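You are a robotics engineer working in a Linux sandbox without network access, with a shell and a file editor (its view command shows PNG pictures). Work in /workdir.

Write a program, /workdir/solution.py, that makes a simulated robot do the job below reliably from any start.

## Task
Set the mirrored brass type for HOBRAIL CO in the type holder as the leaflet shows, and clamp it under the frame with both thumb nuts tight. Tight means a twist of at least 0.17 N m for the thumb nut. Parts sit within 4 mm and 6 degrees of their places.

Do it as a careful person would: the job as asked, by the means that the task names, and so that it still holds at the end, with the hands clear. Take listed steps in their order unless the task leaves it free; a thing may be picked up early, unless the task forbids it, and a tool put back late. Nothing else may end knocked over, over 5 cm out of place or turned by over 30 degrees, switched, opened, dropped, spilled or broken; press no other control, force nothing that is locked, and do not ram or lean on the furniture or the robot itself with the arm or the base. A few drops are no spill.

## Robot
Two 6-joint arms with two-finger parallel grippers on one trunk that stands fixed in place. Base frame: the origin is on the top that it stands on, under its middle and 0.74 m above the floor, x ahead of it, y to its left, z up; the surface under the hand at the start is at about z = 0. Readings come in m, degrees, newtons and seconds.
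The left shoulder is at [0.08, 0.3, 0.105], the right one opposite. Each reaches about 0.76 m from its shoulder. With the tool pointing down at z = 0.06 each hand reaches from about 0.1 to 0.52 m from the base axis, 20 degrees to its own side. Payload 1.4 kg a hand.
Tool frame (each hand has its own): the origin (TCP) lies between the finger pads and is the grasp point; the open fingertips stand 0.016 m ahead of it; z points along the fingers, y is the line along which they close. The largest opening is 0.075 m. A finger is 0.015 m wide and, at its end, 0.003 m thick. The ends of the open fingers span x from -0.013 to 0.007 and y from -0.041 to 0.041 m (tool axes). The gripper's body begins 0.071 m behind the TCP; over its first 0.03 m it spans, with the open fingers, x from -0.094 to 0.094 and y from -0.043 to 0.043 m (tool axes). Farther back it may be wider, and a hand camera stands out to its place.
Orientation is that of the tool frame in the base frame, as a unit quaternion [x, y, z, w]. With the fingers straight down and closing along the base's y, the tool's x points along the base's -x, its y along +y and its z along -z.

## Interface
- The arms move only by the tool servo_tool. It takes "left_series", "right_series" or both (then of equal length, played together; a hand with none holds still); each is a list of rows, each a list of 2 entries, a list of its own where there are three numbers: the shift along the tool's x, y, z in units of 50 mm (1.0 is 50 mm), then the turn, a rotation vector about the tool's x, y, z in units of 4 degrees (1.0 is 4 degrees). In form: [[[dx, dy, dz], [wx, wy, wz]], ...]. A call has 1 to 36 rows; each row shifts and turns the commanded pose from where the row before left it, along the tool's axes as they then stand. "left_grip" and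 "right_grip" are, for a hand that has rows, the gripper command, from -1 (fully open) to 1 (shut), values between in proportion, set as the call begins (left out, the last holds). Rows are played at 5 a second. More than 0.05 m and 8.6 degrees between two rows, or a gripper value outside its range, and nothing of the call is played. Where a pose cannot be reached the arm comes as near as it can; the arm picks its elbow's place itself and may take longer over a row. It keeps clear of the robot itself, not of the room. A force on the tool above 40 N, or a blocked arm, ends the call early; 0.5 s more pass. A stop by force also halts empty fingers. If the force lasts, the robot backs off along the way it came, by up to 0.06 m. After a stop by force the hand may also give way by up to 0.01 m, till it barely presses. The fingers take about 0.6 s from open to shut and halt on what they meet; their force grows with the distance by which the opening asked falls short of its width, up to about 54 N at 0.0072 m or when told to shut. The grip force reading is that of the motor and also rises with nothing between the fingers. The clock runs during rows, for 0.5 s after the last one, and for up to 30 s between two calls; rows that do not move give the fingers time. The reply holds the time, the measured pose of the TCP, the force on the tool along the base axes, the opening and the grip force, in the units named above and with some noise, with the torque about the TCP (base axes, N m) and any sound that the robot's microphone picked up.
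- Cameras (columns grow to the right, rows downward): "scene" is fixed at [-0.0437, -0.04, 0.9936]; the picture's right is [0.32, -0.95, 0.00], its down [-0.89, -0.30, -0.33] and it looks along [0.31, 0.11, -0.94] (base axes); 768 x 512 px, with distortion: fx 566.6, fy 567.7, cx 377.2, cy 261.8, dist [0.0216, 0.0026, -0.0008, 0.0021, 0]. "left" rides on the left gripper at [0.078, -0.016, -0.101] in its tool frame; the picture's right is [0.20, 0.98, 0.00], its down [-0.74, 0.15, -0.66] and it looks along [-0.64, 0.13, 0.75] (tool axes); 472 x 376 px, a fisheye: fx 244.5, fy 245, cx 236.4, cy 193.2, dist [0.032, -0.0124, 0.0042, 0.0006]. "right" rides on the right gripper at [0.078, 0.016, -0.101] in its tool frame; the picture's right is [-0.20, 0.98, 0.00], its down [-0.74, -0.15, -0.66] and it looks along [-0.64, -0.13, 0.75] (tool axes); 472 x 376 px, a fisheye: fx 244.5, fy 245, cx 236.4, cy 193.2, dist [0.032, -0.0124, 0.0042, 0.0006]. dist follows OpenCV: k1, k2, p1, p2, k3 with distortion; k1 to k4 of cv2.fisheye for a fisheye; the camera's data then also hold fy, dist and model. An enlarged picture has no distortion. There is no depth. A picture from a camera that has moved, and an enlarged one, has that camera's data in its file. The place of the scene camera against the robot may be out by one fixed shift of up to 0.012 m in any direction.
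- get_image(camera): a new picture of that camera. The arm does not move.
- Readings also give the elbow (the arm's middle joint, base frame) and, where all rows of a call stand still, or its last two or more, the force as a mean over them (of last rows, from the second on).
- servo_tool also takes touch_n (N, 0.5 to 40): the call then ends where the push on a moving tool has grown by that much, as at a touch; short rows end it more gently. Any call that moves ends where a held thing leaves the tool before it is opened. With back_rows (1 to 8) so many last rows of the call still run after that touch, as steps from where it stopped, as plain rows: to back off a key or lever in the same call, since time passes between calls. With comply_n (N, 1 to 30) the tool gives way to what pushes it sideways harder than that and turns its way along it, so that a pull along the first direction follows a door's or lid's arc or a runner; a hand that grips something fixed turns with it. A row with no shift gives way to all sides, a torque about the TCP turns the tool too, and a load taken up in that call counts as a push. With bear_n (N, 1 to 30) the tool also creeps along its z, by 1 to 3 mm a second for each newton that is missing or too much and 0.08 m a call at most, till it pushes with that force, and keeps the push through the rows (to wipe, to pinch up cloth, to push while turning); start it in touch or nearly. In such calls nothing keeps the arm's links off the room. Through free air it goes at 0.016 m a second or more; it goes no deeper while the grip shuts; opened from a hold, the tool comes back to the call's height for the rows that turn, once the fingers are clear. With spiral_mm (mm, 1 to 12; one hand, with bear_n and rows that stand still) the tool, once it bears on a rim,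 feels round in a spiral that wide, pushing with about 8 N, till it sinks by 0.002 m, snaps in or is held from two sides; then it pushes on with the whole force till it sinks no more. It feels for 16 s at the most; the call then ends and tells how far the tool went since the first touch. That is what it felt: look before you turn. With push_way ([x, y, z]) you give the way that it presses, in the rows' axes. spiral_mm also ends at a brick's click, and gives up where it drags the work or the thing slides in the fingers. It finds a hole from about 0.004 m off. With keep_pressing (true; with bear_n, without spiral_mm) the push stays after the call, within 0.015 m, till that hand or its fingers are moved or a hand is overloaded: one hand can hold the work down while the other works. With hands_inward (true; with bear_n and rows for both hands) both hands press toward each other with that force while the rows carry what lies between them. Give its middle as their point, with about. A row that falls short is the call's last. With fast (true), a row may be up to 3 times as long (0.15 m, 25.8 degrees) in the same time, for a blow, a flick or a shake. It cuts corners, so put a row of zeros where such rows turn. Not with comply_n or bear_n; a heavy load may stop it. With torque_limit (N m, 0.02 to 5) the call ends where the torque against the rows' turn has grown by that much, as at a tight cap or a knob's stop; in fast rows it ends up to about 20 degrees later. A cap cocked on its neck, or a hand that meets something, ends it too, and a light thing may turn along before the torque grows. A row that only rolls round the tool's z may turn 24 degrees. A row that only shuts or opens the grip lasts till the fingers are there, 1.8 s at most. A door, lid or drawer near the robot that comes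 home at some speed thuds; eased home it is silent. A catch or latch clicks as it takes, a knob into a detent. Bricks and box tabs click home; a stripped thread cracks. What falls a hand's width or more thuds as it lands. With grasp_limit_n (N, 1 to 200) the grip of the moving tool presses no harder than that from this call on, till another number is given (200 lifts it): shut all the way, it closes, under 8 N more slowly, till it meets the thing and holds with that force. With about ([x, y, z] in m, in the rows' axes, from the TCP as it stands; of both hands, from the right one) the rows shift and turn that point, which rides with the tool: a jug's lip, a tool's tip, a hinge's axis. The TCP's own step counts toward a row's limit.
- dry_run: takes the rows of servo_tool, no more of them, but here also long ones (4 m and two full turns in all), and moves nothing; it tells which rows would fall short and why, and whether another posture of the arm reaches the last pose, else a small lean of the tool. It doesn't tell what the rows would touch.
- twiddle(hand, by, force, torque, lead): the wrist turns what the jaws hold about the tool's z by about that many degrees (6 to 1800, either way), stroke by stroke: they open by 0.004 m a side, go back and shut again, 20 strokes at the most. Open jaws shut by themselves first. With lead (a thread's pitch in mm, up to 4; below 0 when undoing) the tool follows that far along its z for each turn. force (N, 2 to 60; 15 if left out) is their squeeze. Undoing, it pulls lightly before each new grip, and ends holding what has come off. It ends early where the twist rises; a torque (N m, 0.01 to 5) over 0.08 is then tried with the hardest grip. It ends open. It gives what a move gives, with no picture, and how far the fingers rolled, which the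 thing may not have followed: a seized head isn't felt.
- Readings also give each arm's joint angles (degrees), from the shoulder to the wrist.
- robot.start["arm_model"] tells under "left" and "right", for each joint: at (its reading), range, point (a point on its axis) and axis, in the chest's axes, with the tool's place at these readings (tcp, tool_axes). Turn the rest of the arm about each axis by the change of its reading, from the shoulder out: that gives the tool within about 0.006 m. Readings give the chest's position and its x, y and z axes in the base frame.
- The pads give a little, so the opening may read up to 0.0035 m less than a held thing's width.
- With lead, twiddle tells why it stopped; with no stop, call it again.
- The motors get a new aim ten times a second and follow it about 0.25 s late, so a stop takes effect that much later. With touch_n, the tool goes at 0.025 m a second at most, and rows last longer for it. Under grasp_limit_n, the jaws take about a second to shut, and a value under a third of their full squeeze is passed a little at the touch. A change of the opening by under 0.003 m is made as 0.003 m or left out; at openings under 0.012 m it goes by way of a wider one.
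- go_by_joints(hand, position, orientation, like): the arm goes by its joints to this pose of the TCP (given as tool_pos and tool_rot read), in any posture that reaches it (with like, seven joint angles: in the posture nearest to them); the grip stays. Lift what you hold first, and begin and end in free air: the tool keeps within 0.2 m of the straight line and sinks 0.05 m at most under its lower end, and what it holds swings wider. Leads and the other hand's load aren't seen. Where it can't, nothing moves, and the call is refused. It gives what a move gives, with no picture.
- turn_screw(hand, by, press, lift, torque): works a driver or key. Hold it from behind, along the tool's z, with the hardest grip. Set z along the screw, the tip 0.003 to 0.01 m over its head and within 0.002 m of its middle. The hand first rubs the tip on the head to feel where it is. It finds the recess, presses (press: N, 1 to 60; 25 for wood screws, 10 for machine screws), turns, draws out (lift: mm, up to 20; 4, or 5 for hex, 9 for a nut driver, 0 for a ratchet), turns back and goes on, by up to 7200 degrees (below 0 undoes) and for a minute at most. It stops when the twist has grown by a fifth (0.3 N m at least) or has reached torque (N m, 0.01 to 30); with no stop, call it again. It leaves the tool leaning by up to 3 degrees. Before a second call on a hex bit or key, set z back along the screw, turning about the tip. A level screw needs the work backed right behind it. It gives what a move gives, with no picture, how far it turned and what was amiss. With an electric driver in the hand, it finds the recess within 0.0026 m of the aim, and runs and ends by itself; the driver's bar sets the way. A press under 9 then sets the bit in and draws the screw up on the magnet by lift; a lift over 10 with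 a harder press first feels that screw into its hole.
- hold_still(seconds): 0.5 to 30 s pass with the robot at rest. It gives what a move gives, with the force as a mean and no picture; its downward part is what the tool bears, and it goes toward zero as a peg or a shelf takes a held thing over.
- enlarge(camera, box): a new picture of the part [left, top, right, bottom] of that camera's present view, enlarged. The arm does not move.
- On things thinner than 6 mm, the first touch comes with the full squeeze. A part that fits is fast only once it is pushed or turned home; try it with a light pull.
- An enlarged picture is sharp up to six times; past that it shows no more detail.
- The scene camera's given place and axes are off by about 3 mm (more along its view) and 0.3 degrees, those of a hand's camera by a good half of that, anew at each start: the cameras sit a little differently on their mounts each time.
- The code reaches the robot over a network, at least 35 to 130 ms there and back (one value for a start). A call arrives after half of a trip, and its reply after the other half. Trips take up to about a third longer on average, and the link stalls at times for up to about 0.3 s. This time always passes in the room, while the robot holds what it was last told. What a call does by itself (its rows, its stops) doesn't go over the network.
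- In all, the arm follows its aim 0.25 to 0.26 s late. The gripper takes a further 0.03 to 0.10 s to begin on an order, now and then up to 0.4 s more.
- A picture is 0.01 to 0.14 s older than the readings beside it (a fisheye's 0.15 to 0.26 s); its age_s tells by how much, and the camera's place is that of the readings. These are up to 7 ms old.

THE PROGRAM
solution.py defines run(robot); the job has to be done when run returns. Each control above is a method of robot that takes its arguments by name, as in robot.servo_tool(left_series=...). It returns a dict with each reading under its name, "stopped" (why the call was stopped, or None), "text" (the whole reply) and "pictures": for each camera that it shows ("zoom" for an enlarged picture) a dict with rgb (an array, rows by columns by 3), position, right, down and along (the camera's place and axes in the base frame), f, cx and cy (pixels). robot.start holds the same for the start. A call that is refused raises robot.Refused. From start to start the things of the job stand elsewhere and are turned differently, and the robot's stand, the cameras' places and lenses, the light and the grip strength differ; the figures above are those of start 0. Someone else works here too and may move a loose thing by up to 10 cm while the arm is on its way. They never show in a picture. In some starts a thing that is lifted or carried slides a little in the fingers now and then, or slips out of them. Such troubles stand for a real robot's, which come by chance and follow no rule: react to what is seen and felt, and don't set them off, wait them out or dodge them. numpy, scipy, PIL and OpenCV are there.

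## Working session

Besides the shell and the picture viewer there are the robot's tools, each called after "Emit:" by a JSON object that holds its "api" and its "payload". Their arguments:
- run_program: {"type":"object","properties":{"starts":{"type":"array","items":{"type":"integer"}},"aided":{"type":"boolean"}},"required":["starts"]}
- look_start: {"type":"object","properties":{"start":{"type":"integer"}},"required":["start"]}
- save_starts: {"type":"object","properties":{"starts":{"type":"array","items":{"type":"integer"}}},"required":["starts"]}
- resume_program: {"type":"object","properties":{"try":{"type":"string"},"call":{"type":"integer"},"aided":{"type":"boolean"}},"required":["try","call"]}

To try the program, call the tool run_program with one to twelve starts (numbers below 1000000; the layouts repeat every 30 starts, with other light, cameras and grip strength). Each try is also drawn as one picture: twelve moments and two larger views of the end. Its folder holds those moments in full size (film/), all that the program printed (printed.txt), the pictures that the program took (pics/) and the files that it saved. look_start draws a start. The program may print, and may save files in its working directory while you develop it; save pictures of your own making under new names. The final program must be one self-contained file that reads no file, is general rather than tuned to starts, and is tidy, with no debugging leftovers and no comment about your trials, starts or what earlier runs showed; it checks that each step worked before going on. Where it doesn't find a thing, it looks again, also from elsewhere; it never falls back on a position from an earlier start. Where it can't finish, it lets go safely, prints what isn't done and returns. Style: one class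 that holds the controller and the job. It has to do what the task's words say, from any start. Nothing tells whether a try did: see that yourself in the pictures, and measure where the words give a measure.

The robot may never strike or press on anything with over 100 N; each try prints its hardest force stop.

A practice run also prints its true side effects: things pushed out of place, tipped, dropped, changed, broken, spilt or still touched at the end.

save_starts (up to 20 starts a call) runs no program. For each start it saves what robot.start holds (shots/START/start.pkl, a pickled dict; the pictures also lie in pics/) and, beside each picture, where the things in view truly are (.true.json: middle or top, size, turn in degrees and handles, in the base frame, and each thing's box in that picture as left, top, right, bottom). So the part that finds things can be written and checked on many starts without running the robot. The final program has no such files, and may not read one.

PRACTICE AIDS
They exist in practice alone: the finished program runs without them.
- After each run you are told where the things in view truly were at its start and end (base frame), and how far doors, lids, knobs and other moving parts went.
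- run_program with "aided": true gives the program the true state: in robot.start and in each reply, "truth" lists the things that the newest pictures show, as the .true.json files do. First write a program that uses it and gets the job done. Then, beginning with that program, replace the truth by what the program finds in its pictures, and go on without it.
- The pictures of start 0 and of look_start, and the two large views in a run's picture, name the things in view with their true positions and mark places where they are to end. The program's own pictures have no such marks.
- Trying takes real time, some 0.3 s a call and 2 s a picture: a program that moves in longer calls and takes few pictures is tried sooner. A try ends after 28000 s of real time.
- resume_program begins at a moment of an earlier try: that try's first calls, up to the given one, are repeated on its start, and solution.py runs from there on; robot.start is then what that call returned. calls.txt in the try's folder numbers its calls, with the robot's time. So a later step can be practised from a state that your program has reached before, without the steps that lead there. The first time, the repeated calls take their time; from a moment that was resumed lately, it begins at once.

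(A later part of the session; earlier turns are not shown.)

```bash
cd /workdir; cat src/a_head.py src/b_arm.py
```

```text
"""Sets the mirrored type HOBRAIL CO in its holder and clamps it under the frame.

Parts are found by fitting edge models of them to the camera pictures. Every fit also
refines an estimate of the arm's joint errors, and each grasp and each placement is aimed
from a fresh look through the hand's own camera.

Lengths are in mm and angles in degrees; poses are 4x4 matrices in the base frame.
"""
import itertools
from types import SimpleNamespace as Record

import cv2
import numpy as np
from numpy.lib.stride_tricks import sliding_window_view
from scipy.ndimage import gaussian_filter1d, maximum_filter, maximum_filter1d
from scipy.optimize import lsq_linear
from scipy.spatial import ConvexHull
from scipy.spatial.transform import Rotation

HANDS = ("left", "right")
JOINTS = [0, 1, 3, 4, 5, 6]
STILL = [[0, 0, 0], [0, 0, 0]]

# The line in the leaflet's order, from the reader's right; "_" is the spacer.
LINE = "HOBRAIL_CO"
WIDTHS = {"H": 18.1, "O": 20.4, "B": 15.6, "R": 16.7, "A": 22.0, "I": 12.0, "L": 14.2, "_": 13.0, "C": 19.4}
# Outlines of the mirrored faces seen from above, as x y pairs.
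GLYPHS = {
    "H": ["-7.6 7.9 -7.6 -7.9 -3.9 -7.9 -3.9 -1.1 4 -1.1 4 -7.9 7.6 -7.9 7.6 7.9 4 7.9 4 1.6 -3.9 1.6 -3.9 7.9"],
    "O": ["0 7.9 -3.6 7.4 -6.5 5.8 -8.3 3.2 -8.9 0 -8.3 -3.2 -6.5 -5.8 -3.6 -7.4 "
          "0 -7.9 3.6 -7.4 6.5 -5.8 8.3 -3.2 8.9 0 8.3 3.2 6.5 5.8 3.6 7.4",
          "0 5.4 -2.8 4.8 -4.6 2.8 -5.2 0 -4.6 -2.8 -2.8 -4.8 0 -5.4 2.8 -4.8 4.6 -2.8 5.2 0 4.6 2.8 2.8 4.8"],
    "B": ["-3.5 7.4 -4.9 6.1 -5.5 4.5 -5.3 2.2 -3.3 .5 -5.1 -.5 -6.1 -1.9 -6.3 -4.3 -5.6 -6.2 -4.5 -7.2 "
          "-2.1 -7.9 6.4 -7.9 6.4 7.9 -1.2 7.9",
          "-3.3 -2.4 -1.6 -1 3.4 -1 3.4 -5.6 -1.5 -5.6 -3.3 -4.3", "-2.5 4.4 -1 5.5 3.4 5.5 3.4 1.5 -1 1.5 -2.4 2.4"],
    "R": ["6.9 7.9 -1.7 7.9 -3.6 7.3 -5.2 6.2 -6.2 4.3 -6 1.7 -5 0 -3 -1.4 -6.9 -7.9 -3.4 -7.9 .3 -1.9 "
          "3.9 -1.9 3.9 -7.9 6.9 -7.9", "-3 4.1 -1.3 5.4 3.9 5.4 3.9 .7 -1.3 .7 -3 2"],
    "A": ["-2.4 7.9 -9.5 -7.9 -5.6 -7.9 -3.7 -3.9 3.7 -3.9 5.6 -7.9 9.5 -7.9 2.4 7.9", "0 5.4 2.8 -1.3 -2.8 -1.3"],
    "I": ["-2.1 7.9 -2.1 -7.9 2.1 -7.9 2.1 7.9"],
    "L": ["5.6 7.9 2.5 7.9 2.5 -5.5 -5.6 -5.5 -5.6 -7.9 5.6 -7.9"],
    "C": ["-5.7 6.7 -8 3.9 -4.9 3.1 -3.8 4.5 -2.1 5.3 .2 5.5 2 5.1 3.5 3.9 4.6 1.3 4.6 -.9 3.5 -3.7 1.5 -5.1 "
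          "-1 -5.4 -3.5 -4.6 -5.3 -2.5 -8.2 -3.5 -6.4 -6.1 -3 -7.6 0 -7.9 3.2 -7.4 5.8 -6 7.6 -3.4 8.3 0 "
          "7.8 3.3 6.4 5.7 4.4 7.1 1.1 8 -3.1 7.8"],
}
BOARD_TOP, BOARD_SIZE = 12.0, (840.0, 330.0)
FOOT_DEPTH, FOOT_TOP, HEAD_DEPTH, HEAD_TOP, FACE_TOP = 22.0, 10.0, 18.6, 23.2, 25.0
HOLDER_SIZE, SLOT_SIZE, SLOT_FLOOR = (261.0, 55.8, 22.0), (174.4, 23.2), 12.0
STUD_X, STUD_TOP = 114.8, 36.0
FRAME_SIZE, WINDOW_SIZE, FRAME_REST = (257.0, 49.9, 8.0), (174.9, 20.2), 8.0
FRAME_TOP = HOLDER_SIZE[2] + FRAME_SIZE[2]
NUT_RADIUS, NUT_HEIGHT, PITCH = 12.0, 15.0, 1.0

# A finger's corners in the tool frame as (x, distance outward from its pad, z).
FINGER = np.array([[-4, 0, 16], [6, 0, 16], [-4, 3, 16], [6, 3, 16], [8, 0, 8], [8, 4, 8], [-15, 0, 2], [-15, 4, 2],
                   [-62, 0, -62], [-62, 22, -62], [14, 0, -62], [14, 26, -50]], float)
TIP = np.array([1.0, 0.0, 16.0])


def rotation(vector):
    return cv2.Rodrigues(np.radians(np.asarray(vector, float)))[0]


def turn_of(matrix):
    return np.degrees(Rotation.from_matrix(matrix[:3, :3]).as_rotvec())


def pose(place=(0, 0, 0), turn=(0, 0, 0)):
    """The pose at a place, turned by a rotation vector or a matrix."""
    matrix = np.eye(4)
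    matrix[:3, :3] = turn if np.ndim(turn) == 2 else rotation(turn)
    matrix[:3, 3] = place
    return matrix


def inverse(matrix):
    return pose(-matrix[:3, :3].T @ matrix[:3, 3], matrix[:3, :3].T)


def carry(matrix, points):
    return np.asarray(points, float) @ matrix[:3, :3].T + matrix[:3, 3]


def nudged(matrix, step):
    """The pose shifted by step[:3] and turned about its own origin by step[3:], in base axes."""
    return pose(matrix[:3, 3] + step[:3], rotation(step[3:]) @ matrix[:3, :3])


def difference(new, old):
    """The step for which nudged(old, step) is new."""
    return np.r_[new[:3, 3] - old[:3, 3], turn_of(new[:3, :3] @ old[:3, :3].T)]


def lever(offset):
    """Maps a small step about one point to the same step about a point at that offset."""
    matrix = np.eye(6)
    matrix[:3, 3:] = np.radians(np.cross(np.eye(3), offset).T)
    return matrix


def spread_along(matrix, deviations):
    """The covariance of a step with these deviations along and about a pose's own axes."""
    root = np.kron(np.eye(2), matrix[:3, :3]) * deviations
    return root @ root.T


def orthonormal(columns):
    u, _, vt = np.linalg.svd(np.array(columns, float).T)
    return u @ vt


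def heading(vector):
    return np.degrees(np.arctan2(vector[1], vector[0]))


def wrapped(angle):
    return (angle + 180) % 360 - 180


def pointing_down(place, yaw, lean=0.0):
    """A tool pose with the fingers down, leaning forward, and the camera looking toward yaw."""
    return pose(place, rotation([0, 0, yaw]) @ rotation([0, 180 - lean, 0]))


def rectangle(length, width, z):
    return np.array([[-length, -width, 2 * z], [length, -width, 2 * z], [length, width, 2 * z], [-length, width, 2 * z]]) / 2


def circle(x, radius, z, count=16):
    angles = np.arange(count) * 2 * np.pi / count
    radius *= 1 + 1.6 / count ** 2 * 2
    return np.c_[x + radius * np.cos(angles), radius * np.sin(angles), np.full(count, z)]


def outline(points):
    return list(zip(points, np.roll(points, -1, 0)))


def box_edges(length, width, bottom, top):
    low, high = rectangle(length, width, bottom), rectangle(length, width, top)
    return outline(low) + outline(high) + list(zip(low, high))


def box_corners(low, high):
    return np.array(list(itertools.product(*zip(low, high))), float)


def solid(points):
    """The planes that bound the convex hull of the points."""
    return np.unique(ConvexHull(points).equations.round(6) + 0.0, axis=0)


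def ring_solids(outer, inner, bottom, top):
    (length, width), (gap_x, gap_y) = np.array(outer[:2]) / 2, np.array(inner) / 2
    return [solid(box_corners(low, high)) for side in (-1, 1) for low, high in (
        ((-length, side * gap_y, bottom), (length, side * width, top)),
        ((side * gap_x, -width, bottom), (side * length, width, top)))]


def placed(solids, matrix):
    back = inverse(matrix)
    return [planes @ back for planes in solids]


def hidden(points, eye, solids):
    """Which points have a solid between them and the eye."""
    result = np.zeros(np.broadcast_shapes(points.shape, eye.shape)[:-1], bool)
    for planes in solids:
        near = points @ planes[:, :3].T + planes[:, 3] + 0.15
        far = eye @ planes[:, :3].T + planes[:, 3] + 0.15
        crossing = near / (near - far + 1e-9)
        enter = np.where(near > 0, np.where(far > 0, 2, crossing), 0).max(-1)
        result |= enter < np.where(far > 0, crossing, 1).min(-1)
    return result


def clearance(points, solids):
    """How far the nearest point stays outside the solids, at least."""
    return min(((points @ planes[:, :3].T + planes[:, 3]).max(1).min() for planes in solids), default=np.inf)


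def make_shape(name, edges, solids, corners, step, flanks=()):
    """Samples a part's edges. Flanks (start, end, normal) on round faces show only on the outline."""
    points, runs, normals = [], [], []
    for start, end, normal in [(*edge, np.zeros(3)) for edge in edges] + list(flanks):
        start, end = np.array(start, float), np.array(end, float)
        count = max(1, round(np.linalg.norm(end - start) / step))
        points += [start + (end - start) * (i + 0.5) / count for i in range(count)]
        runs += [(end - start) / count] * count
        normals += [normal] * count
    return Record(name=name, points=np.array(points), runs=np.array(runs), normals=np.array(normals),
                  solids=solids, corners=corners, glyph=None, rests=[np.eye(4)], period=180, brass=False,
                  small=np.ptp(corners[:, 0]) < 50)


def round_flanks(x, radius, bottom, top):
    return [((x + radius * c, radius * s, bottom), (x + radius * c, radius * s, top), np.array([c, s, 0]))
            for c, s in zip(np.cos(np.arange(24) * np.pi / 12), np.sin(np.arange(24) * np.pi / 12))]


def resting(corners, turn):
    """The pose in which a part so turned lies on z = 0, with its middle over the origin."""
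    turned = corners @ rotation(turn).T
    middle = (turned.min(0) + turned.max(0)) / 2
    return pose([-middle[0], -middle[1], -turned[:, 2].min()], turn)


def block_shape(letter):
    x, foot, head = WIDTHS[letter] / 2, FOOT_DEPTH / 2, HEAD_DEPTH / 2
    half = [(foot, 0), (foot, FOOT_TOP), (head, FOOT_TOP), (head, HEAD_TOP)]
    profile = half + [(-y, z) for y, z in half[::-1]]
    sides = [np.array([(side, y, z) for y, z in profile]) for side in (-x, x)]
    edges = outline(sides[0]) + outline(sides[1]) + list(zip(*sides))
    loops = [np.array(text.split(), float).reshape(-1, 2) for text in GLYPHS.get(letter, [])]
    faces = [np.c_[loop, np.full(len(loop), FACE_TOP)] for loop in loops]
    solids = [solid(box_corners((-x, -foot, 0), (x, foot, FOOT_TOP))),
              solid(box_corners((-x, -head, 0), (x, head, HEAD_TOP)))]
    shape = make_shape(letter, edges + [edge for face in faces for edge in outline(face)], solids,
                       np.vstack(sides + faces[:1]), 2.2)
    shape.period = 180 if letter in "HOI_" else 360
    tipped = 90 + np.degrees(np.arctan2(foot - head, HEAD_TOP - FOOT_TOP))
    turns = [(0, 0, 0), (0, 90, 0), (tipped, 0, 0), (0, 180, 0), (0, -90, 0), (-tipped, 0, 0)]
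    shape.rests = [resting(shape.corners, turn) for turn in turns]
    shape.width, shape.plane, shape.brass = 2 * x, FACE_TOP if loops else HEAD_TOP, bool(loops)
    shape.grasps = grasp_choices([(1, HEAD_DEPTH, [0, 0, 15.8]), (0, 2 * x, [0, 0, 8]), (2, shape.plane, [0, 0, shape.plane / 2])])
    rim = np.vstack([np.linspace(FINGER[a], FINGER[b], 40) for a, b in ((0, 6), (6, 8), (1, 4), (4, 10))])
    for grasp in shape.grasps:
        # To be set, a block must stand proud of the fingers on the side that meets its neighbour.
        pads = carry(grasp.pose, rim)
        excess = max(0, pads[pads[:, 2] < HEAD_TOP + 0.5, 0].max(initial=0) - x + 0.5)
        grasp.final = grasp.axis == 1 and grasp.pose[2, 2] < -0.85 and excess < x + 2.5
        grasp.pose[0, 3] -= excess * grasp.final
    if loops:
        mask = cv2.fillPoly(np.zeros((240, 240), np.uint8), [np.int32(loop * 10 + 120) for loop in loops], 255)
        grid = np.array(list(itertools.product(np.arange(-x + 1, x - 0.9, 0.8), np.arange(-8.4, 8.5, 0.8))))
        cells = np.int32(grid * 10 + 120)
        shape.glyph = Record(points=np.c_[grid, np.full(len(grid), FACE_TOP)],
                             ink=cv2.GaussianBlur(mask, (0, 0), 4)[cells[:, 1], cells[:, 0]] / 255)
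    return shape


def nut_shape():
    face, low, high = circle(0, 10.85, NUT_HEIGHT, 24), circle(0, 11.65, 4.8, 24), circle(0, 11.65, 13.6, 24)
    edges = outline(face) + outline(low) + outline(circle(0, 3.7, NUT_HEIGHT, 12))
    shape = make_shape("nut", edges, [solid(np.vstack([face, low, high]) * [0.99, 0.99, 1])],
                       np.vstack([face, low, high, circle(0, 6, 0, 12)]), 2.5, round_flanks(0, 11.8, 5, 13.6))
    shape.rests += [resting(shape.corners, turn) for turn in ((90, 0, 0), (0, 180, 0))]
    shape.width, shape.plane, shape.period, shape.brass = 2 * NUT_RADIUS, NUT_HEIGHT, 0, True
    shape.grasps = [Record(pose=pose(turn=[0, 0, yaw]) @ pose([0, 0, 23.5 - abs(lean) / 15], [0, 180 - lean, 0])
                           @ pose([lean / -5, 0, 0]), width=shape.width, axis=1, final=lean == 0)
                    for yaw in range(0, 360, 30) for lean in (0, 15, 30)]
    return shape


def grasp_choices(axes):
    """Tool poses in a part's frame, for (closing axis, width, point between the fingertips) entries."""
    choices = []
    for (axis, width, point), sign, angle in itertools.product(axes, (1, -1), range(0, 360, 15)):
        closing = sign * np.eye(3)[axis]
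        forward = rotation(closing * angle) @ -np.eye(3)[0 if axis == 2 else 2]
        turn = np.c_[np.cross(closing, forward), closing, forward]
        tip = point + np.array([0, 0, 5 * abs(turn[2, 0])])
        choices.append(Record(pose=pose(tip - turn @ TIP, turn), width=width, axis=axis))
    return choices


def holder_shape():
    length, width, top = HOLDER_SIZE
    edges = box_edges(length, width, 0, top) + box_edges(*SLOT_SIZE, SLOT_FLOOR, top)
    solids = ring_solids(HOLDER_SIZE, SLOT_SIZE, 0, top)
    solids.append(solid(np.vstack([rectangle(length, width, z) for z in (0, SLOT_FLOOR)])))
    flanks = []
    for x in (-STUD_X, STUD_X):
        edges += outline(circle(x, 2.05, STUD_TOP, 8))
        flanks += round_flanks(x, 3, top, STUD_TOP - 1)
        solids.append(solid(np.vstack([circle(x, 2.6, top, 8), circle(x, 2.6, STUD_TOP - 1, 8)])))
    shape = make_shape("holder", edges, solids, np.vstack([rectangle(length, width, z) for z in (0, top)]), 4, flanks)
    shape.width, shape.plane, shape.grasps = width, top, grasp_choices([(1, width, [0, 0, 7])])
    return shape


def frame_shape():
    length, width, top = FRAME_SIZE
    edges = box_edges(length, width, 0, top) + box_edges(*WINDOW_SIZE, 0, top)
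    edges += outline(circle(-STUD_X, 3.25, top, 12)) + outline(circle(STUD_X, 3.25, top, 12))
    shape = make_shape("frame", edges, ring_solids(FRAME_SIZE, WINDOW_SIZE, 0, top),
                       np.vstack([rectangle(length, width, z) for z in (0, top)]), 4)
    shape.width, shape.plane, shape.grasps = width, top, grasp_choices([(1, width, [0, 0, 1.5])])
    for grasp in shape.grasps:
        # Held a little off its middle, the frame shows the end of its window to the hand's camera.
        grasp.pose[0, 3] += 12 * np.sign(grasp.pose[0, 0])
        grasp.final = grasp.pose[2, 2] < -0.8
    return shape


def joined(shape, others):
    """A shape with other (shape, pose) pairs fixed to it."""
    members = [(shape, np.eye(4))] + others
    return Record(**{**vars(shape),
                     "points": np.vstack([carry(where, member.points) for member, where in members]),
                     "runs": np.vstack([member.runs @ where[:3, :3].T for member, where in members]),
                     "normals": np.vstack([member.normals @ where[:3, :3].T for member, where in members]),
                     "solids": [planes for member, where in members for planes in placed(member.solids, where)]})


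def board_shape():
    top = rectangle(*BOARD_SIZE, 0)
    shape = make_shape("board", outline(top), [], top, 12)
    shape.plane = 0
    return shape


def pad_shape(opening):
    """The outline of both pads near their tips, in the tool frame."""
    edges = [edge for y in (-opening / 2, opening / 2) for edge in
             (((-3.5, y, 16), (5.5, y, 16)), ((-4.5, y, 15.4), (-12.5, y, 6)))]
    return make_shape("pads", edges, [], FINGER, 1.0)


def hand_hulls(opening):
    """The corners of the two fingers, the gripper's body and the wrist, in the tool frame."""
    fingers = [(FINGER + [0, opening / 2, 0]) * [1, side, 1] for side in (-1, 1)]
    return fingers + [box_corners((-70, -45, -100), (42, 45, -66)), box_corners((-32, -32, -220), (32, 32, -100))]


class TypeSetter:
    """Controls both arms and does the job."""

    def __init__(self, robot):
        self.robot = robot
        self.state = robot.start
        self.random = np.random.default_rng(0)
        self.arms = {hand: self.make_arm(hand) for hand in HANDS}
        self.scene = Record(lens=robot.start["pictures"]["scene"], errors=np.zeros(1), spread=np.eye(1) * 8.0 ** 2)
        self.shapes = {letter: block_shape(letter) for letter in WIDTHS}
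        self.shapes.update(nut=nut_shape(), holder=holder_shape(), frame=frame_shape())
        self.holder, self.frame = self.make_part("holder"), self.make_part("frame")
        self.blocks = [self.make_part(letter) for letter in LINE]
        self.nuts = [self.make_part("nut") for _ in range(2)]
        self.parts = [self.holder, self.frame] + self.blocks + self.nuts
        self.board, self.frame_home, self.walls, self.rests = None, None, [], []

    def make_part(self, name):
        """A part's record: pose is where it lies, seat its pose in the holder once it is set."""
        return Record(shape=self.shapes[name], pose=None, raised=0.0, seat=None, gap=0.0, turned=0.0)

    # ---- Kinematics ----

    def make_arm(self, hand):
        start = self.robot.start
        model, lens = start["arm_model"][hand], start["pictures"][hand]
        chest = pose(np.array(start["chest position"]) * 1000, orthonormal(start["chest axes"]))
        axes = np.array(model["axis"], float)[JOINTS] @ chest[:3, :3].T
        # The unknown errors: six joint offsets, the sag of three joints and a shift of the whole arm.
        deviations = np.array([2.0] * 6 + [1.0] * 3 + [6.0, 6.0, 1.5])
        return Record(zero=np.array(model["at"], float)[JOINTS], limits=np.array(model["range"], float)[JOINTS],
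                      points=carry(chest, np.array(model["point"])[JOINTS] * 1000),
                      axes=axes / np.linalg.norm(axes, axis=1, keepdims=True),
                      tool=chest @ pose(np.array(model["tcp"]) * 1000, orthonormal(model["tool_axes"])),
                      lens=lens, mount=inverse(self.reading(hand)) @ self.camera_pose(lens), mount_error=np.zeros(3),
                      errors=np.zeros(12), spread=np.diag(deviations ** 2), load=None, grasp=None, aim=None, holder_seen=None,
                      side=1 if hand == "left" else -1)

    def reading(self, hand):
        return pose(np.array(self.state[hand + "_tool_pos"]) * 1000,
                    Rotation.from_quat(self.state[hand + "_tool_rot"]).as_matrix())

    def joints(self, hand):
        return np.array(self.state[hand + "_joint angles"], float)[JOINTS]

    def opening(self, hand):
        return self.state[hand + "_grip_width"] * 1000

    def chain(self, hand, joints):
        """The tool's pose at these joint angles, and each joint's axis and a point on it."""
        arm, matrix = self.arms[hand], np.eye(4)
        axes, points = np.empty((6, 3)), np.empty((6, 3))
        for i in range(6):
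            axes[i], points[i] = matrix[:3, :3] @ arm.axes[i], carry(matrix, arm.points[i])
            turn = rotation(arm.axes[i] * (joints[i] - arm.zero[i]))
            matrix = matrix @ pose(arm.points[i] - turn @ arm.points[i], turn)
        return matrix @ arm.tool, axes, points

    def forward(self, hand, joints):
        """The tool's pose at these joint angles and its change per degree of each."""
        matrix, axes, points = self.chain(hand, joints)
        return matrix, np.vstack([np.radians(np.cross(axes, matrix[:3, 3] - points)).T, axes.T])

    def corrected(self, hand, joints):
        """The tool's true pose at these readings and its change with the arm's errors."""
        errors = self.arms[hand].errors
        jacobian = self.forward(hand, joints)[1]
        load = -jacobian[2, 1:4] / 5
        matrix, jacobian = self.forward(hand, joints + errors[:6] + np.r_[0, load * errors[6:9], 0, 0])
        matrix[:3, 3] += errors[9:]
        return matrix, np.hstack([jacobian, jacobian[:, 1:4] * load, np.eye(6, 3)])

    def tool(self, hand):
        """The best estimate of the tool's true pose."""
        joints = self.joints(hand)
        return self.corrected(hand, joints)[0] @ inverse(self.forward(hand, joints)[0]) @ self.reading(hand)

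    def first_guess(self, hand, target):
        arm = self.arms[hand]
        bearing = heading(target[:2, 3] - arm.points[0, :2])
        joints = np.array([bearing * arm.axes[0, 2], 20, 85, 70, 90, 0.0])
        joints[5] = wrapped(heading(-target[:3, 0]) - bearing) * self.forward(hand, joints)[1][5, 5]
        return joints

    def solve(self, hand, target):
        """The joint readings that put the tool at a true pose, or None if there are none."""
        joints = self.first_guess(hand, target)
        for _ in range(20):
            matrix, jacobian = self.corrected(hand, joints)
            error = difference(target, matrix)
            if abs(error).max() < 0.02:
                return joints if self.slack(hand, joints) > 0 else None
            jacobian = jacobian[:, :6]
            step = np.linalg.solve(jacobian.T @ jacobian + 1e-3 * np.eye(6), jacobian.T @ error)
            joints = joints + step / max(1, abs(step).max() / 30)
        return None

    def closest(self, hand, target, margin):
        """The joint readings, a margin inside their limits, that bring the tool nearest to a true pose."""
        joints = self.solve(hand, target)
        if joints is not None and self.slack(hand, joints) > margin:
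            return joints
        low, high = (self.arms[hand].limits + [margin, -margin]).T
        low[2] += 15
        joints = self.first_guess(hand, target).clip(low, high)
        for _ in range(12):
            matrix, jacobian = self.corrected(hand, joints)
            bounds = np.maximum(low - joints, -20) - 1e-6, np.minimum(high - joints, 20) + 1e-6
            joints = joints + lsq_linear(jacobian[:, :6], difference(target, matrix), bounds, method="bvls").x
        return joints

    def slack(self, hand, joints):
        """How far the joints are from their limits."""
        limits = self.arms[hand].limits
        return min((joints - limits[:, 0]).min(), (limits[:, 1] - joints).min())

    def base_room(self, hand, target):
        """How far the hand at a tool pose stays from what the robot allows near the arm's own base."""
        arm = self.arms[hand]
        balls = carry(target, [[88, -16 * arm.side, -84], [-19, 33, -63], [-19, -33, -63]])
        offsets = np.c_[balls[:, :2] - arm.points[0, :2], np.maximum(0, balls[:, 2] - 110)]
        return (np.linalg.norm(offsets, axis=1) - [82, 113, 113]).min()

    def limbs(self, hand, joints):
        """An arm's bulk at these joint angles, as solids."""
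        tool, _, (base, shoulder, elbow, wrist, _, _) = self.chain(hand, joints)
        knee = elbow + (elbow - shoulder) * 0.18
        ball = np.vstack([np.eye(3) * 48, np.eye(3) * -48, box_corners((-30,) * 3, (30,) * 3)])
        links = [solid(np.vstack([ball + start, ball + end])) for start, end in ((base, shoulder), (shoulder, knee), (knee, wrist))]
        return links + [solid(np.vstack([ball + wrist, carry(tool, np.vstack(hand_hulls(75) + [[90, 0, -100]]))]))]

    # ---- Motion ----

    def call(self, name, **arguments):
        reply = getattr(self.robot, name)(**arguments)
        if "t" in reply:
            self.state = reply
        return reply

    def rows(self, start, end, step):
        """Rows that lead from one pose to another in a straight line."""
        change = inverse(start) @ end
        shift, turn = change[:3, 3], turn_of(change)
        count = int(max(1, np.ceil(np.linalg.norm(shift) / step), np.ceil(np.linalg.norm(turn) / min(8, step))))
        return [[(rotation(turn * i / count).T @ shift / count / 50).tolist(), (turn / count / 4).tolist()]
                for i in range(count)]

    def play(self, hand, rows, **options):
        """Plays rows and tells whether they ran to their end."""
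        for first in range(0, len(rows), 36):
            reply = self.call("servo_tool", **{hand + "_series": rows[first:first + 36]}, **options)
            if reply["stopped"] or "out of reach" in reply["text"]:
                return False
        return True

    def move(self, hand, *targets, step=15, settle=1, margin=2.5, onward=False, **options):
        """Moves the tool straight through true poses, from where it is or onward from its last aim."""
        arm = self.arms[hand]
        here, rows = arm.aim if onward else self.reading(hand), []
        for target in targets:
            there = self.forward(hand, self.closest(hand, target, margin))[0]
            rows += self.rows(here, there, step)
            here = arm.aim = there
        return self.play(hand, rows + [STILL] * settle, **options)

    def shift(self, hand, offset, **options):
        """Moves the tool by an offset along the base axes."""
        return self.move(hand, pose(offset) @ self.tool(hand), **options)

    def grip(self, hand, opening, **options):
        command = float(np.clip(1 - 2 * opening / 75, -1, 1))
        self.play(hand, [STILL] * 3, **{hand + "_grip": command}, **options)

    def travel(self, hand, target, height=100):
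        """Rises, swings over to a pose by the joints and comes down on it; tells whether it got there."""
        for margin in (4, 8, 12):
            first, last = (self.closest(hand, pose([0, 0, max(0, height - matrix[2, 3])]) @ matrix, margin)
                           for matrix in (self.tool(hand), target))
            count = int(abs(last - first).max() / 6) + 1
            way = [self.corrected(hand, first + (last - first) * i / count)[0] for i in range(count + 1)]
            for matrix in way[1:-1]:
                matrix[2, 3] = max(matrix[2, 3], height)
            if self.move(hand, *way, target, step=35, settle=2, margin=margin):
                return True
            if self.state["stopped"]:
                break
        return False
```

```bash
cd /workdir; cat src/c_vision.py
```

```text
    # ---- Pictures ----

    @staticmethod
    def camera_pose(picture):
        return pose(np.array(picture["position"]) * 1000, orthonormal([picture[key] for key in ("right", "down", "along")]))

    def frame_box(self, camera, points):
        """The part of a camera's view that holds the points, or None if they are out of sight."""
        lens = self.scene.lens if camera == "scene" else self.arms[camera].lens
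        eye = self.camera_pose(lens) if camera == "scene" else self.tool(camera) @ self.arms[camera].mount
        local = carry(inverse(eye), points)
        radius = np.linalg.norm(local[:, :2], axis=1) + 1e-9
        angle = np.arctan2(radius, local[:, 2])
        reach = np.tan(np.minimum(angle, 1.4)) if camera == "scene" else angle * (1 + lens["dist"][0] * angle ** 2)
        pixels = local[:, :2] * (reach / radius * lens["f"])[:, None] + [lens["cx"], lens["cy"]]
        size = np.array(lens["rgb"].shape[1::-1])
        low, high = np.clip(pixels.min(0), 0, size), np.clip(pixels.max(0), 0, size)
        if (high - low).min() < 4:
            return None
        half = np.minimum(np.maximum((high - low) / 2, size / 12), 135 if camera != "scene" else size / 2)
        middle = np.clip((low + high) / 2, half, size - half)
        return np.r_[middle - half, middle + half].clip(0).tolist()

    def shoot(self, camera, points):
        """An enlarged picture of the points, with the camera's corrected pose."""
        box = self.frame_box(camera, points)
        if box is None:
            return None
        picture = self.call("enlarge", camera=camera, box=box)["pictures"]["zoom"]
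        view = Record(camera=camera, image=cv2.GaussianBlur(np.log(picture["rgb"].astype(np.float32) + 25), (0, 0), 0.6),
                      focal=picture["f"], centre=np.array([picture["cx"], picture["cy"]]), given=self.camera_pose(picture))
        self.register(view)
        return view

    def register(self, view):
        """Works out, from the present calibration, where a picture was taken and what blocks its view."""
        if view.camera == "scene":
            view.pose = pose([0, 0, self.scene.errors[0]]) @ view.given
            view.device, view.pivot, view.basis, view.hulls = self.scene, view.pose[:3, 3], np.eye(6)[:, 2:3], []
            view.jitter = np.diag([0.1, 0.1, 0.1, 0.05, 0.05, 0.01]) ** 2
            view.blockers = [planes for hand in HANDS for planes in self.limbs(hand, self.joints(hand))]
            return
        hand = view.camera
        arm, tool = self.arms[hand], self.tool(hand)
        view.pose = tool @ pose(arm.mount_error) @ inverse(self.reading(hand)) @ view.given
        view.device, view.pivot, view.basis = arm, tool[:3, 3], self.corrected(hand, self.joints(hand))[1]
        view.jitter = np.diag([1.8, 1.8, 1.3, 0.4, 0.4, 0.4]) ** 2
        view.hulls = [carry(tool, hull) for hull in hand_hulls(self.opening(hand))]
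        view.blockers = [solid(hull) - [0, 0, 0, 0.5] for hull in view.hulls]

    @staticmethod
    def project(view, points):
        """The pixels of points, and which of them lie in the picture."""
        local = (points - view.pose[:3, 3]) @ view.pose[:3, :3]
        pixels = local[..., :2] / np.maximum(local[..., 2:], 1) * view.focal + view.centre
        inside = (local[..., 2] > 20) & (pixels > 2).all(-1) & (pixels < np.array(view.image.shape[1::-1]) - 3).all(-1)
        return pixels, inside

    @staticmethod
    def sample(view, pixels):
        return cv2.remap(view.image, pixels.astype(np.float32), None, cv2.INTER_LINEAR, borderMode=cv2.BORDER_REPLICATE)

    @staticmethod
    def facing(shape, eye):
        """Which of a shape's edge points show from an eye given in its own frame."""
        sight = eye - shape.points
        across = abs((sight * shape.normals).sum(-1)) <= 0.13 * np.linalg.norm(sight[..., :2], axis=-1)
        return across & ~hidden(shape.points, eye, shape.solids)

    def obstacles(self, *but):
        """The solids of all parts but the given ones."""
        return [planes for part in self.parts if all(part is not other for other in but)
                and (where := self.whereabouts(part)) is not None for planes in placed(part.shape.solids, where)]

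    def assembly(self, part):
        """A part's shape, for the holder with all that is set in it, and the parts that make it up."""
        members = [other for other in self.parts if other.seat is not None and part is self.holder]
        return joined(part.shape, [(other.shape, other.seat) for other in members]), [part] + members

    def whereabouts(self, part):
        for hand, arm in self.arms.items():
            if arm.load is part:
                return self.tool(hand) @ inverse(arm.grasp)
        return part.pose if part.seat is None else self.holder.pose @ part.seat

    # ---- Model fitting ----

    def edge_profiles(self, view, shape, where, shown, reach):
        """Looks for edges across each model edge: their offsets, strengths and change with the pose."""
        points = carry(where, shape.points[shown])
        pixels, inside = self.project(view, points)
        run = self.project(view, points + shape.runs[shown] @ where[:3, :3].T)[0] - pixels
        length = np.linalg.norm(run, axis=1, keepdims=True) + 1e-6
        along = run / length
        across = along @ [[0, 1], [-1, 0]]
        grid = (pixels[:, None, None] + across[:, None, None] * np.arange(-reach - 2, reach + 3)[:, None]
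                + (along * length.clip(2, 20))[:, None, None] * np.linspace(-0.4, 0.4, 5)[:, None, None])
        profile = self.sample(view, grid.reshape(len(points), -1, 2)).reshape(len(points), 5, -1, 3).mean(1)
        slope = np.sqrt(((profile[:, 2:] - profile[:, :-2]) ** 2).mean(2))
        before, here, after = slope[:, :-2], slope[:, 1:-1], slope[:, 2:]
        offsets = np.arange(-reach, reach + 1) + np.clip((before - after) / np.minimum(before - 2 * here + after, -1e-6) / 2, -0.5, 0.5)
        strengths = ((here > before) & (here >= after) & inside[:, None]) * here ** 2 / (here ** 2 + 0.05 ** 2)
        depth = np.maximum((points - view.pose[:3, 3]) @ view.pose[:3, 2], 1)[:, None]
        pull = np.c_[across * view.focal, -(across * (pixels - view.centre)).sum(1)] / depth @ view.pose[:3, :3].T
        return offsets, strengths, np.c_[pull, np.radians(np.cross(points - where[:3, 3], pull))]

    def fit(self, view, shape, guess, spread, occluders, start=None):
        """Fits a shape's pose to the picture's edges, given a guess with a covariance; None if it is out of sight."""
        where = guess if start is None else start
        prior, eye = np.linalg.inv(spread), view.pose[:3, 3]

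        def showing():
            points = carry(where, shape.points)
            shown = self.facing(shape, carry(inverse(where), eye))
            total = shown.sum()
            shown &= self.project(view, points)[1]
            shown[shown] = ~hidden(points[shown], eye, occluders)
            return shown, shown.sum() / total

        shown, share = showing()
        if shown.sum() < 16:
            return None
        jacobian = self.edge_profiles(view, shape, where, shown, 1)[2]
        scale = np.sqrt((jacobian[:, :3] ** 2).sum(1).mean())
        search = spread if start is None else np.linalg.inv(prior + jacobian.T @ jacobian / len(jacobian) * 4 / scale ** 2)
        blur = min(14, np.sqrt(np.einsum("ij,jk,ik", jacobian, search, jacobian) / len(jacobian)) / 1.5)
        while blur > 1:
            reach = int(blur * 5) + 3
            _, strengths, jacobian = self.edge_profiles(view, shape, where, shown, reach)
            reward = (0.7 * np.minimum(gaussian_filter1d(strengths, blur) * blur * 2.5, 1)
                      + 0.3 * gaussian_filter1d(maximum_filter1d(strengths, int(blur) + 1), blur / 2))
            reward[:, [0, -1]] = reward.mean()
            step, moved = np.zeros(6), difference(where, guess)
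            for _ in range(5):
                trials = step + self.random.standard_normal((700, 6)) @ np.linalg.cholesky(search).T
                trials[0] = step
                cells = np.clip(np.rint(trials @ jacobian.T).astype(int) + reach, 0, 2 * reach)
                merit = 400 * reward[np.arange(len(reward)), cells].mean(1) - (((trials + moved) @ prior) * (trials + moved)).sum(1)
                best = trials[np.argsort(-merit)[:30]]
                step, search = best[:8].mean(0), 0.7 * np.cov(best.T) + 0.3 * search
            where = nudged(where, step)
            search = np.linalg.inv(prior + jacobian.T @ jacobian / len(jacobian) * 9 / blur ** 2)
            blur /= 2.4
        shown, share = showing()
        if shown.sum() < 16:
            return None
        for width in np.array([2, 1.6, 1.3, 1.1, 1, 1, 1]) * max(0.8, scale / 4):
            offsets, strengths, jacobian = self.edge_profiles(view, shape, where, shown, int(3 * width) + 1)
            weights = strengths * np.exp(-0.5 * (offsets / width) ** 2)
            total = weights.sum(1)
            trust = total / (total + 0.15)
            gain = min(1, 60 / len(total)) / max(0.8, scale / 4) ** 2
            information = prior + gain * (jacobian.T * trust) @ jacobian
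            pull = gain * (jacobian.T * trust) @ ((weights * offsets).sum(1) / (total + 1e-9))
            where = nudged(where, np.linalg.solve(information, pull - prior @ difference(where, guess)))
        moved = difference(where, guess)
        return Record(shape=shape, pose=where, guess=guess, spread=np.linalg.inv(information), prior=spread, share=share,
                      score=np.minimum(weights.max(1) * 1.2, 1).mean(), strain=np.sqrt(moved @ prior @ moved), shown=shown, view=view)

    def best_fit(self, view, shape, guess, spread, occluders, starts=()):
        """The best of fits from the given starts and, while none is convincing, from random ones."""
        best, root = None, np.linalg.cholesky(spread)
        for attempt, start in enumerate([*starts, None] + [nudged(guess, root @ self.random.normal(0, 1.2, 6)) for _ in range(7)]):
            if best is not None and best.score > 0.9 - 0.02 * attempt and attempt >= len(starts):
                break
            found = self.fit(view, shape, guess, spread, occluders, start)
            if found and (best is None or found.score - 0.003 * found.strain ** 2 > best.score - 0.003 * best.strain ** 2):
                best = found
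        return best

    def view_spread(self, view, where, place, turn):
        """How far a lying part may seem to be from its guess: by its own freedom and by the camera's errors."""
        move = lever(where[:3, 3] - view.pivot)
        camera = view.basis @ view.device.spread @ view.basis.T + view.jitter
        return move @ camera @ move.T + np.diag([place, place, 0.4, 0.15, 0.15, turn]) ** 2

    def absorb(self, found):
        """Learns the camera's errors from a fit, and returns the part's pose as it then appears."""
        view, device = found.view, found.view.device
        gain = -device.spread @ (lever(found.guess[:3, 3] - view.pivot) @ view.basis).T @ np.linalg.inv(found.prior)
        device.errors = device.errors + gain @ difference(found.pose, found.guess)
        device.spread = device.spread - gain @ (found.prior - found.spread) @ gain.T
        relative = inverse(view.pose) @ found.pose
        self.register(view)
        return view.pose @ relative

    def glyph_match(self, view, shape, where, occluders):
        """How well the block's top shows its letter, from -1 to 1."""
        points = carry(where, shape.glyph.points)
        pixels, shown = self.project(view, points)
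        shown &= ~hidden(points, view.pose[:3, 3], occluders)
        if shown.mean() < 0.5:
            return 0.0
        return np.nan_to_num(np.corrcoef(self.sample(view, pixels[None, shown])[0].mean(1), shape.glyph.ink[shown])[0, 1])

    # ---- Search on a plane ----

    def edge_maps(self, view, centre, radius, cell):
        """Edge strength in eight directions, on a grid in the level plane through centre."""
        half = int(radius / cell)
        steps = np.arange(-2 * half, 2 * half + 1) * cell / 2
        points = np.dstack([*np.meshgrid(steps, steps), np.zeros((len(steps),) * 2)]) + centre
        pixels, inside = self.project(view, points)
        image = cv2.GaussianBlur(self.sample(view, pixels), (0, 0), 0.8)
        dx, dy = (cv2.Sobel(image, cv2.CV_32F, i, 1 - i, scale=0.25) for i in (1, 0))
        power, cos, sin = (dx * dx + dy * dy).mean(2) + 1e-9, (dx * dx - dy * dy).mean(2), 2 * (dx * dy).mean(2)
        ridge = (power / cv2.dilate(power, np.ones((3, 3)))) ** 2
        strength = inside * ridge * power / (power + 0.06 ** 2)
        layers = []
        for angle in np.arange(8) * np.pi / 4:
            match = np.maximum(0, (cos * float(np.cos(angle)) + sin * float(np.sin(angle))) / power) ** 2
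            layers.append(cv2.GaussianBlur(cv2.dilate(strength * match, np.ones((3, 3))), (0, 0), 1.0)[::2, ::2])
        return Record(layers=np.array(layers), origin=centre - [half * cell, half * cell, 0], cell=cell, eye=view.pose[:3, 3])

    @staticmethod
    def cast(maps, points):
        """The cells of the edge maps in which points appear."""
        rays = points - maps.eye
        scale = (maps.origin[2] - maps.eye[2]) / np.minimum(rays[..., 2:], -5)
        return (maps.eye + rays * scale - maps.origin)[..., :2] / maps.cell

    def blank(self, maps, corners, margin):
        """Wipes the edges of a known thing from the maps."""
        mask = np.zeros(maps.layers.shape[1:], np.uint8)
        hull = cv2.convexHull(np.int32(self.cast(maps, corners).clip(-2e4, 2e4)))
        cv2.polylines(cv2.fillConvexPoly(mask, hull, 1), [hull], True, 1, int(2 * margin / maps.cell) + 1)
        maps.layers[:, mask > 0] = 0

    def sweep(self, maps, shape, guess, yaws, radius, peaks=1):
        """Scores a part turned by each yaw and shifted about a guess; returns (score, pose) pairs, best first."""
        stride = max(1, len(shape.points) // 170)
        shape = Record(points=shape.points[::stride], runs=shape.runs[::stride], normals=shape.normals[::stride],
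                       solids=shape.solids, corners=shape.corners)
        middle = carry(guess, shape.corners).mean(0)
        lying = np.array([pose(middle, [0, 0, yaw]) @ pose(-middle) @ guess for yaw in yaws])
        turns, places = lying[:, :3, :3], lying[:, None, :3, 3]
        shown = self.facing(shape, (maps.eye - places) @ turns)
        cells, ends = (self.cast(maps, points @ turns.transpose(0, 2, 1) + places)
                       for points in (shape.points, shape.points + shape.runs))
        runs = ends - cells
        weights = (np.linalg.norm(runs, axis=-1).clip(0, 4 / maps.cell) * shown).astype(np.float32)
        bins = np.rint(np.arctan2(runs[..., 1], runs[..., 0]) * 8 / np.pi + 4).astype(int) % 8
        span = int(radius / maps.cell)
        windows = sliding_window_view(maps.layers, (2 * span + 1,) * 2, axis=(1, 2))
        cells = np.rint(cells).astype(int) - span
        shown &= ((cells >= 0) & (cells < windows.shape[1])).all(-1)
        results = []
        for i, use in enumerate(shown):
            scores = np.tensordot(weights[i, use], windows[bins[i, use], cells[i, use, 1], cells[i, use, 0]], 1)
            for _ in range(peaks):
                row, column = np.unravel_index(scores.argmax(), scores.shape)
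                offset = np.array([column - span, row - span, 0]) * maps.cell
                results.append((scores[row, column] / weights[i].sum(), pose(offset) @ lying[i]))
                scores[max(0, row - 20):row + 21, max(0, column - 20):column + 21] = 0
        return sorted(results, key=lambda result: -result[0])

    def locate(self, view, part, guess, place, turn):
        """Finds a lying part near a guess that is good to place (mm) and turn (degrees); None if it is not there."""
        shape, members = self.assembly(part)
        spread = self.view_spread(view, guess, place, turn)
        size = np.ptp(shape.corners[:, 0]) / 2
        cell = 1.0 if size < 30 else 2.0
        radius, swing = 2.5 * np.sqrt(spread[0, 0] + spread[1, 1]), 2.5 * np.sqrt(spread[5, 5])
        count = int(swing * size / cell / 100)
        maps = self.edge_maps(view, guess[:3, 3] + [0, 0, shape.plane], radius + size + 45, cell)
        starts = self.sweep(maps, shape, guess, np.linspace(-swing, swing, 2 * count + 3) * (count > 0), radius)
        return self.best_fit(view, shape, guess, spread, view.blockers + self.obstacles(*members), [None, starts[0][1], starts[1][1]])

    # ---- Calibration ----

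    def calibrate_mount(self, hand):
        """Finds where the camera sits against the open fingertips."""
        arm, pads = self.arms[hand], pad_shape(self.opening(hand))
        tool = self.tool(hand)
        view = self.shoot(hand, carry(tool, box_corners((-16, -46, 0), (12, 46, 22))))
        found = self.fit(view, pads, tool, spread_along(tool, [2, 2, 2, 0.01, 0.01, 0.01]), [])
        if found is None or found.score < 0.7:
            return False
        arm.mount_error = arm.mount_error - (inverse(tool) @ found.pose)[:3, 3]
        return True
```

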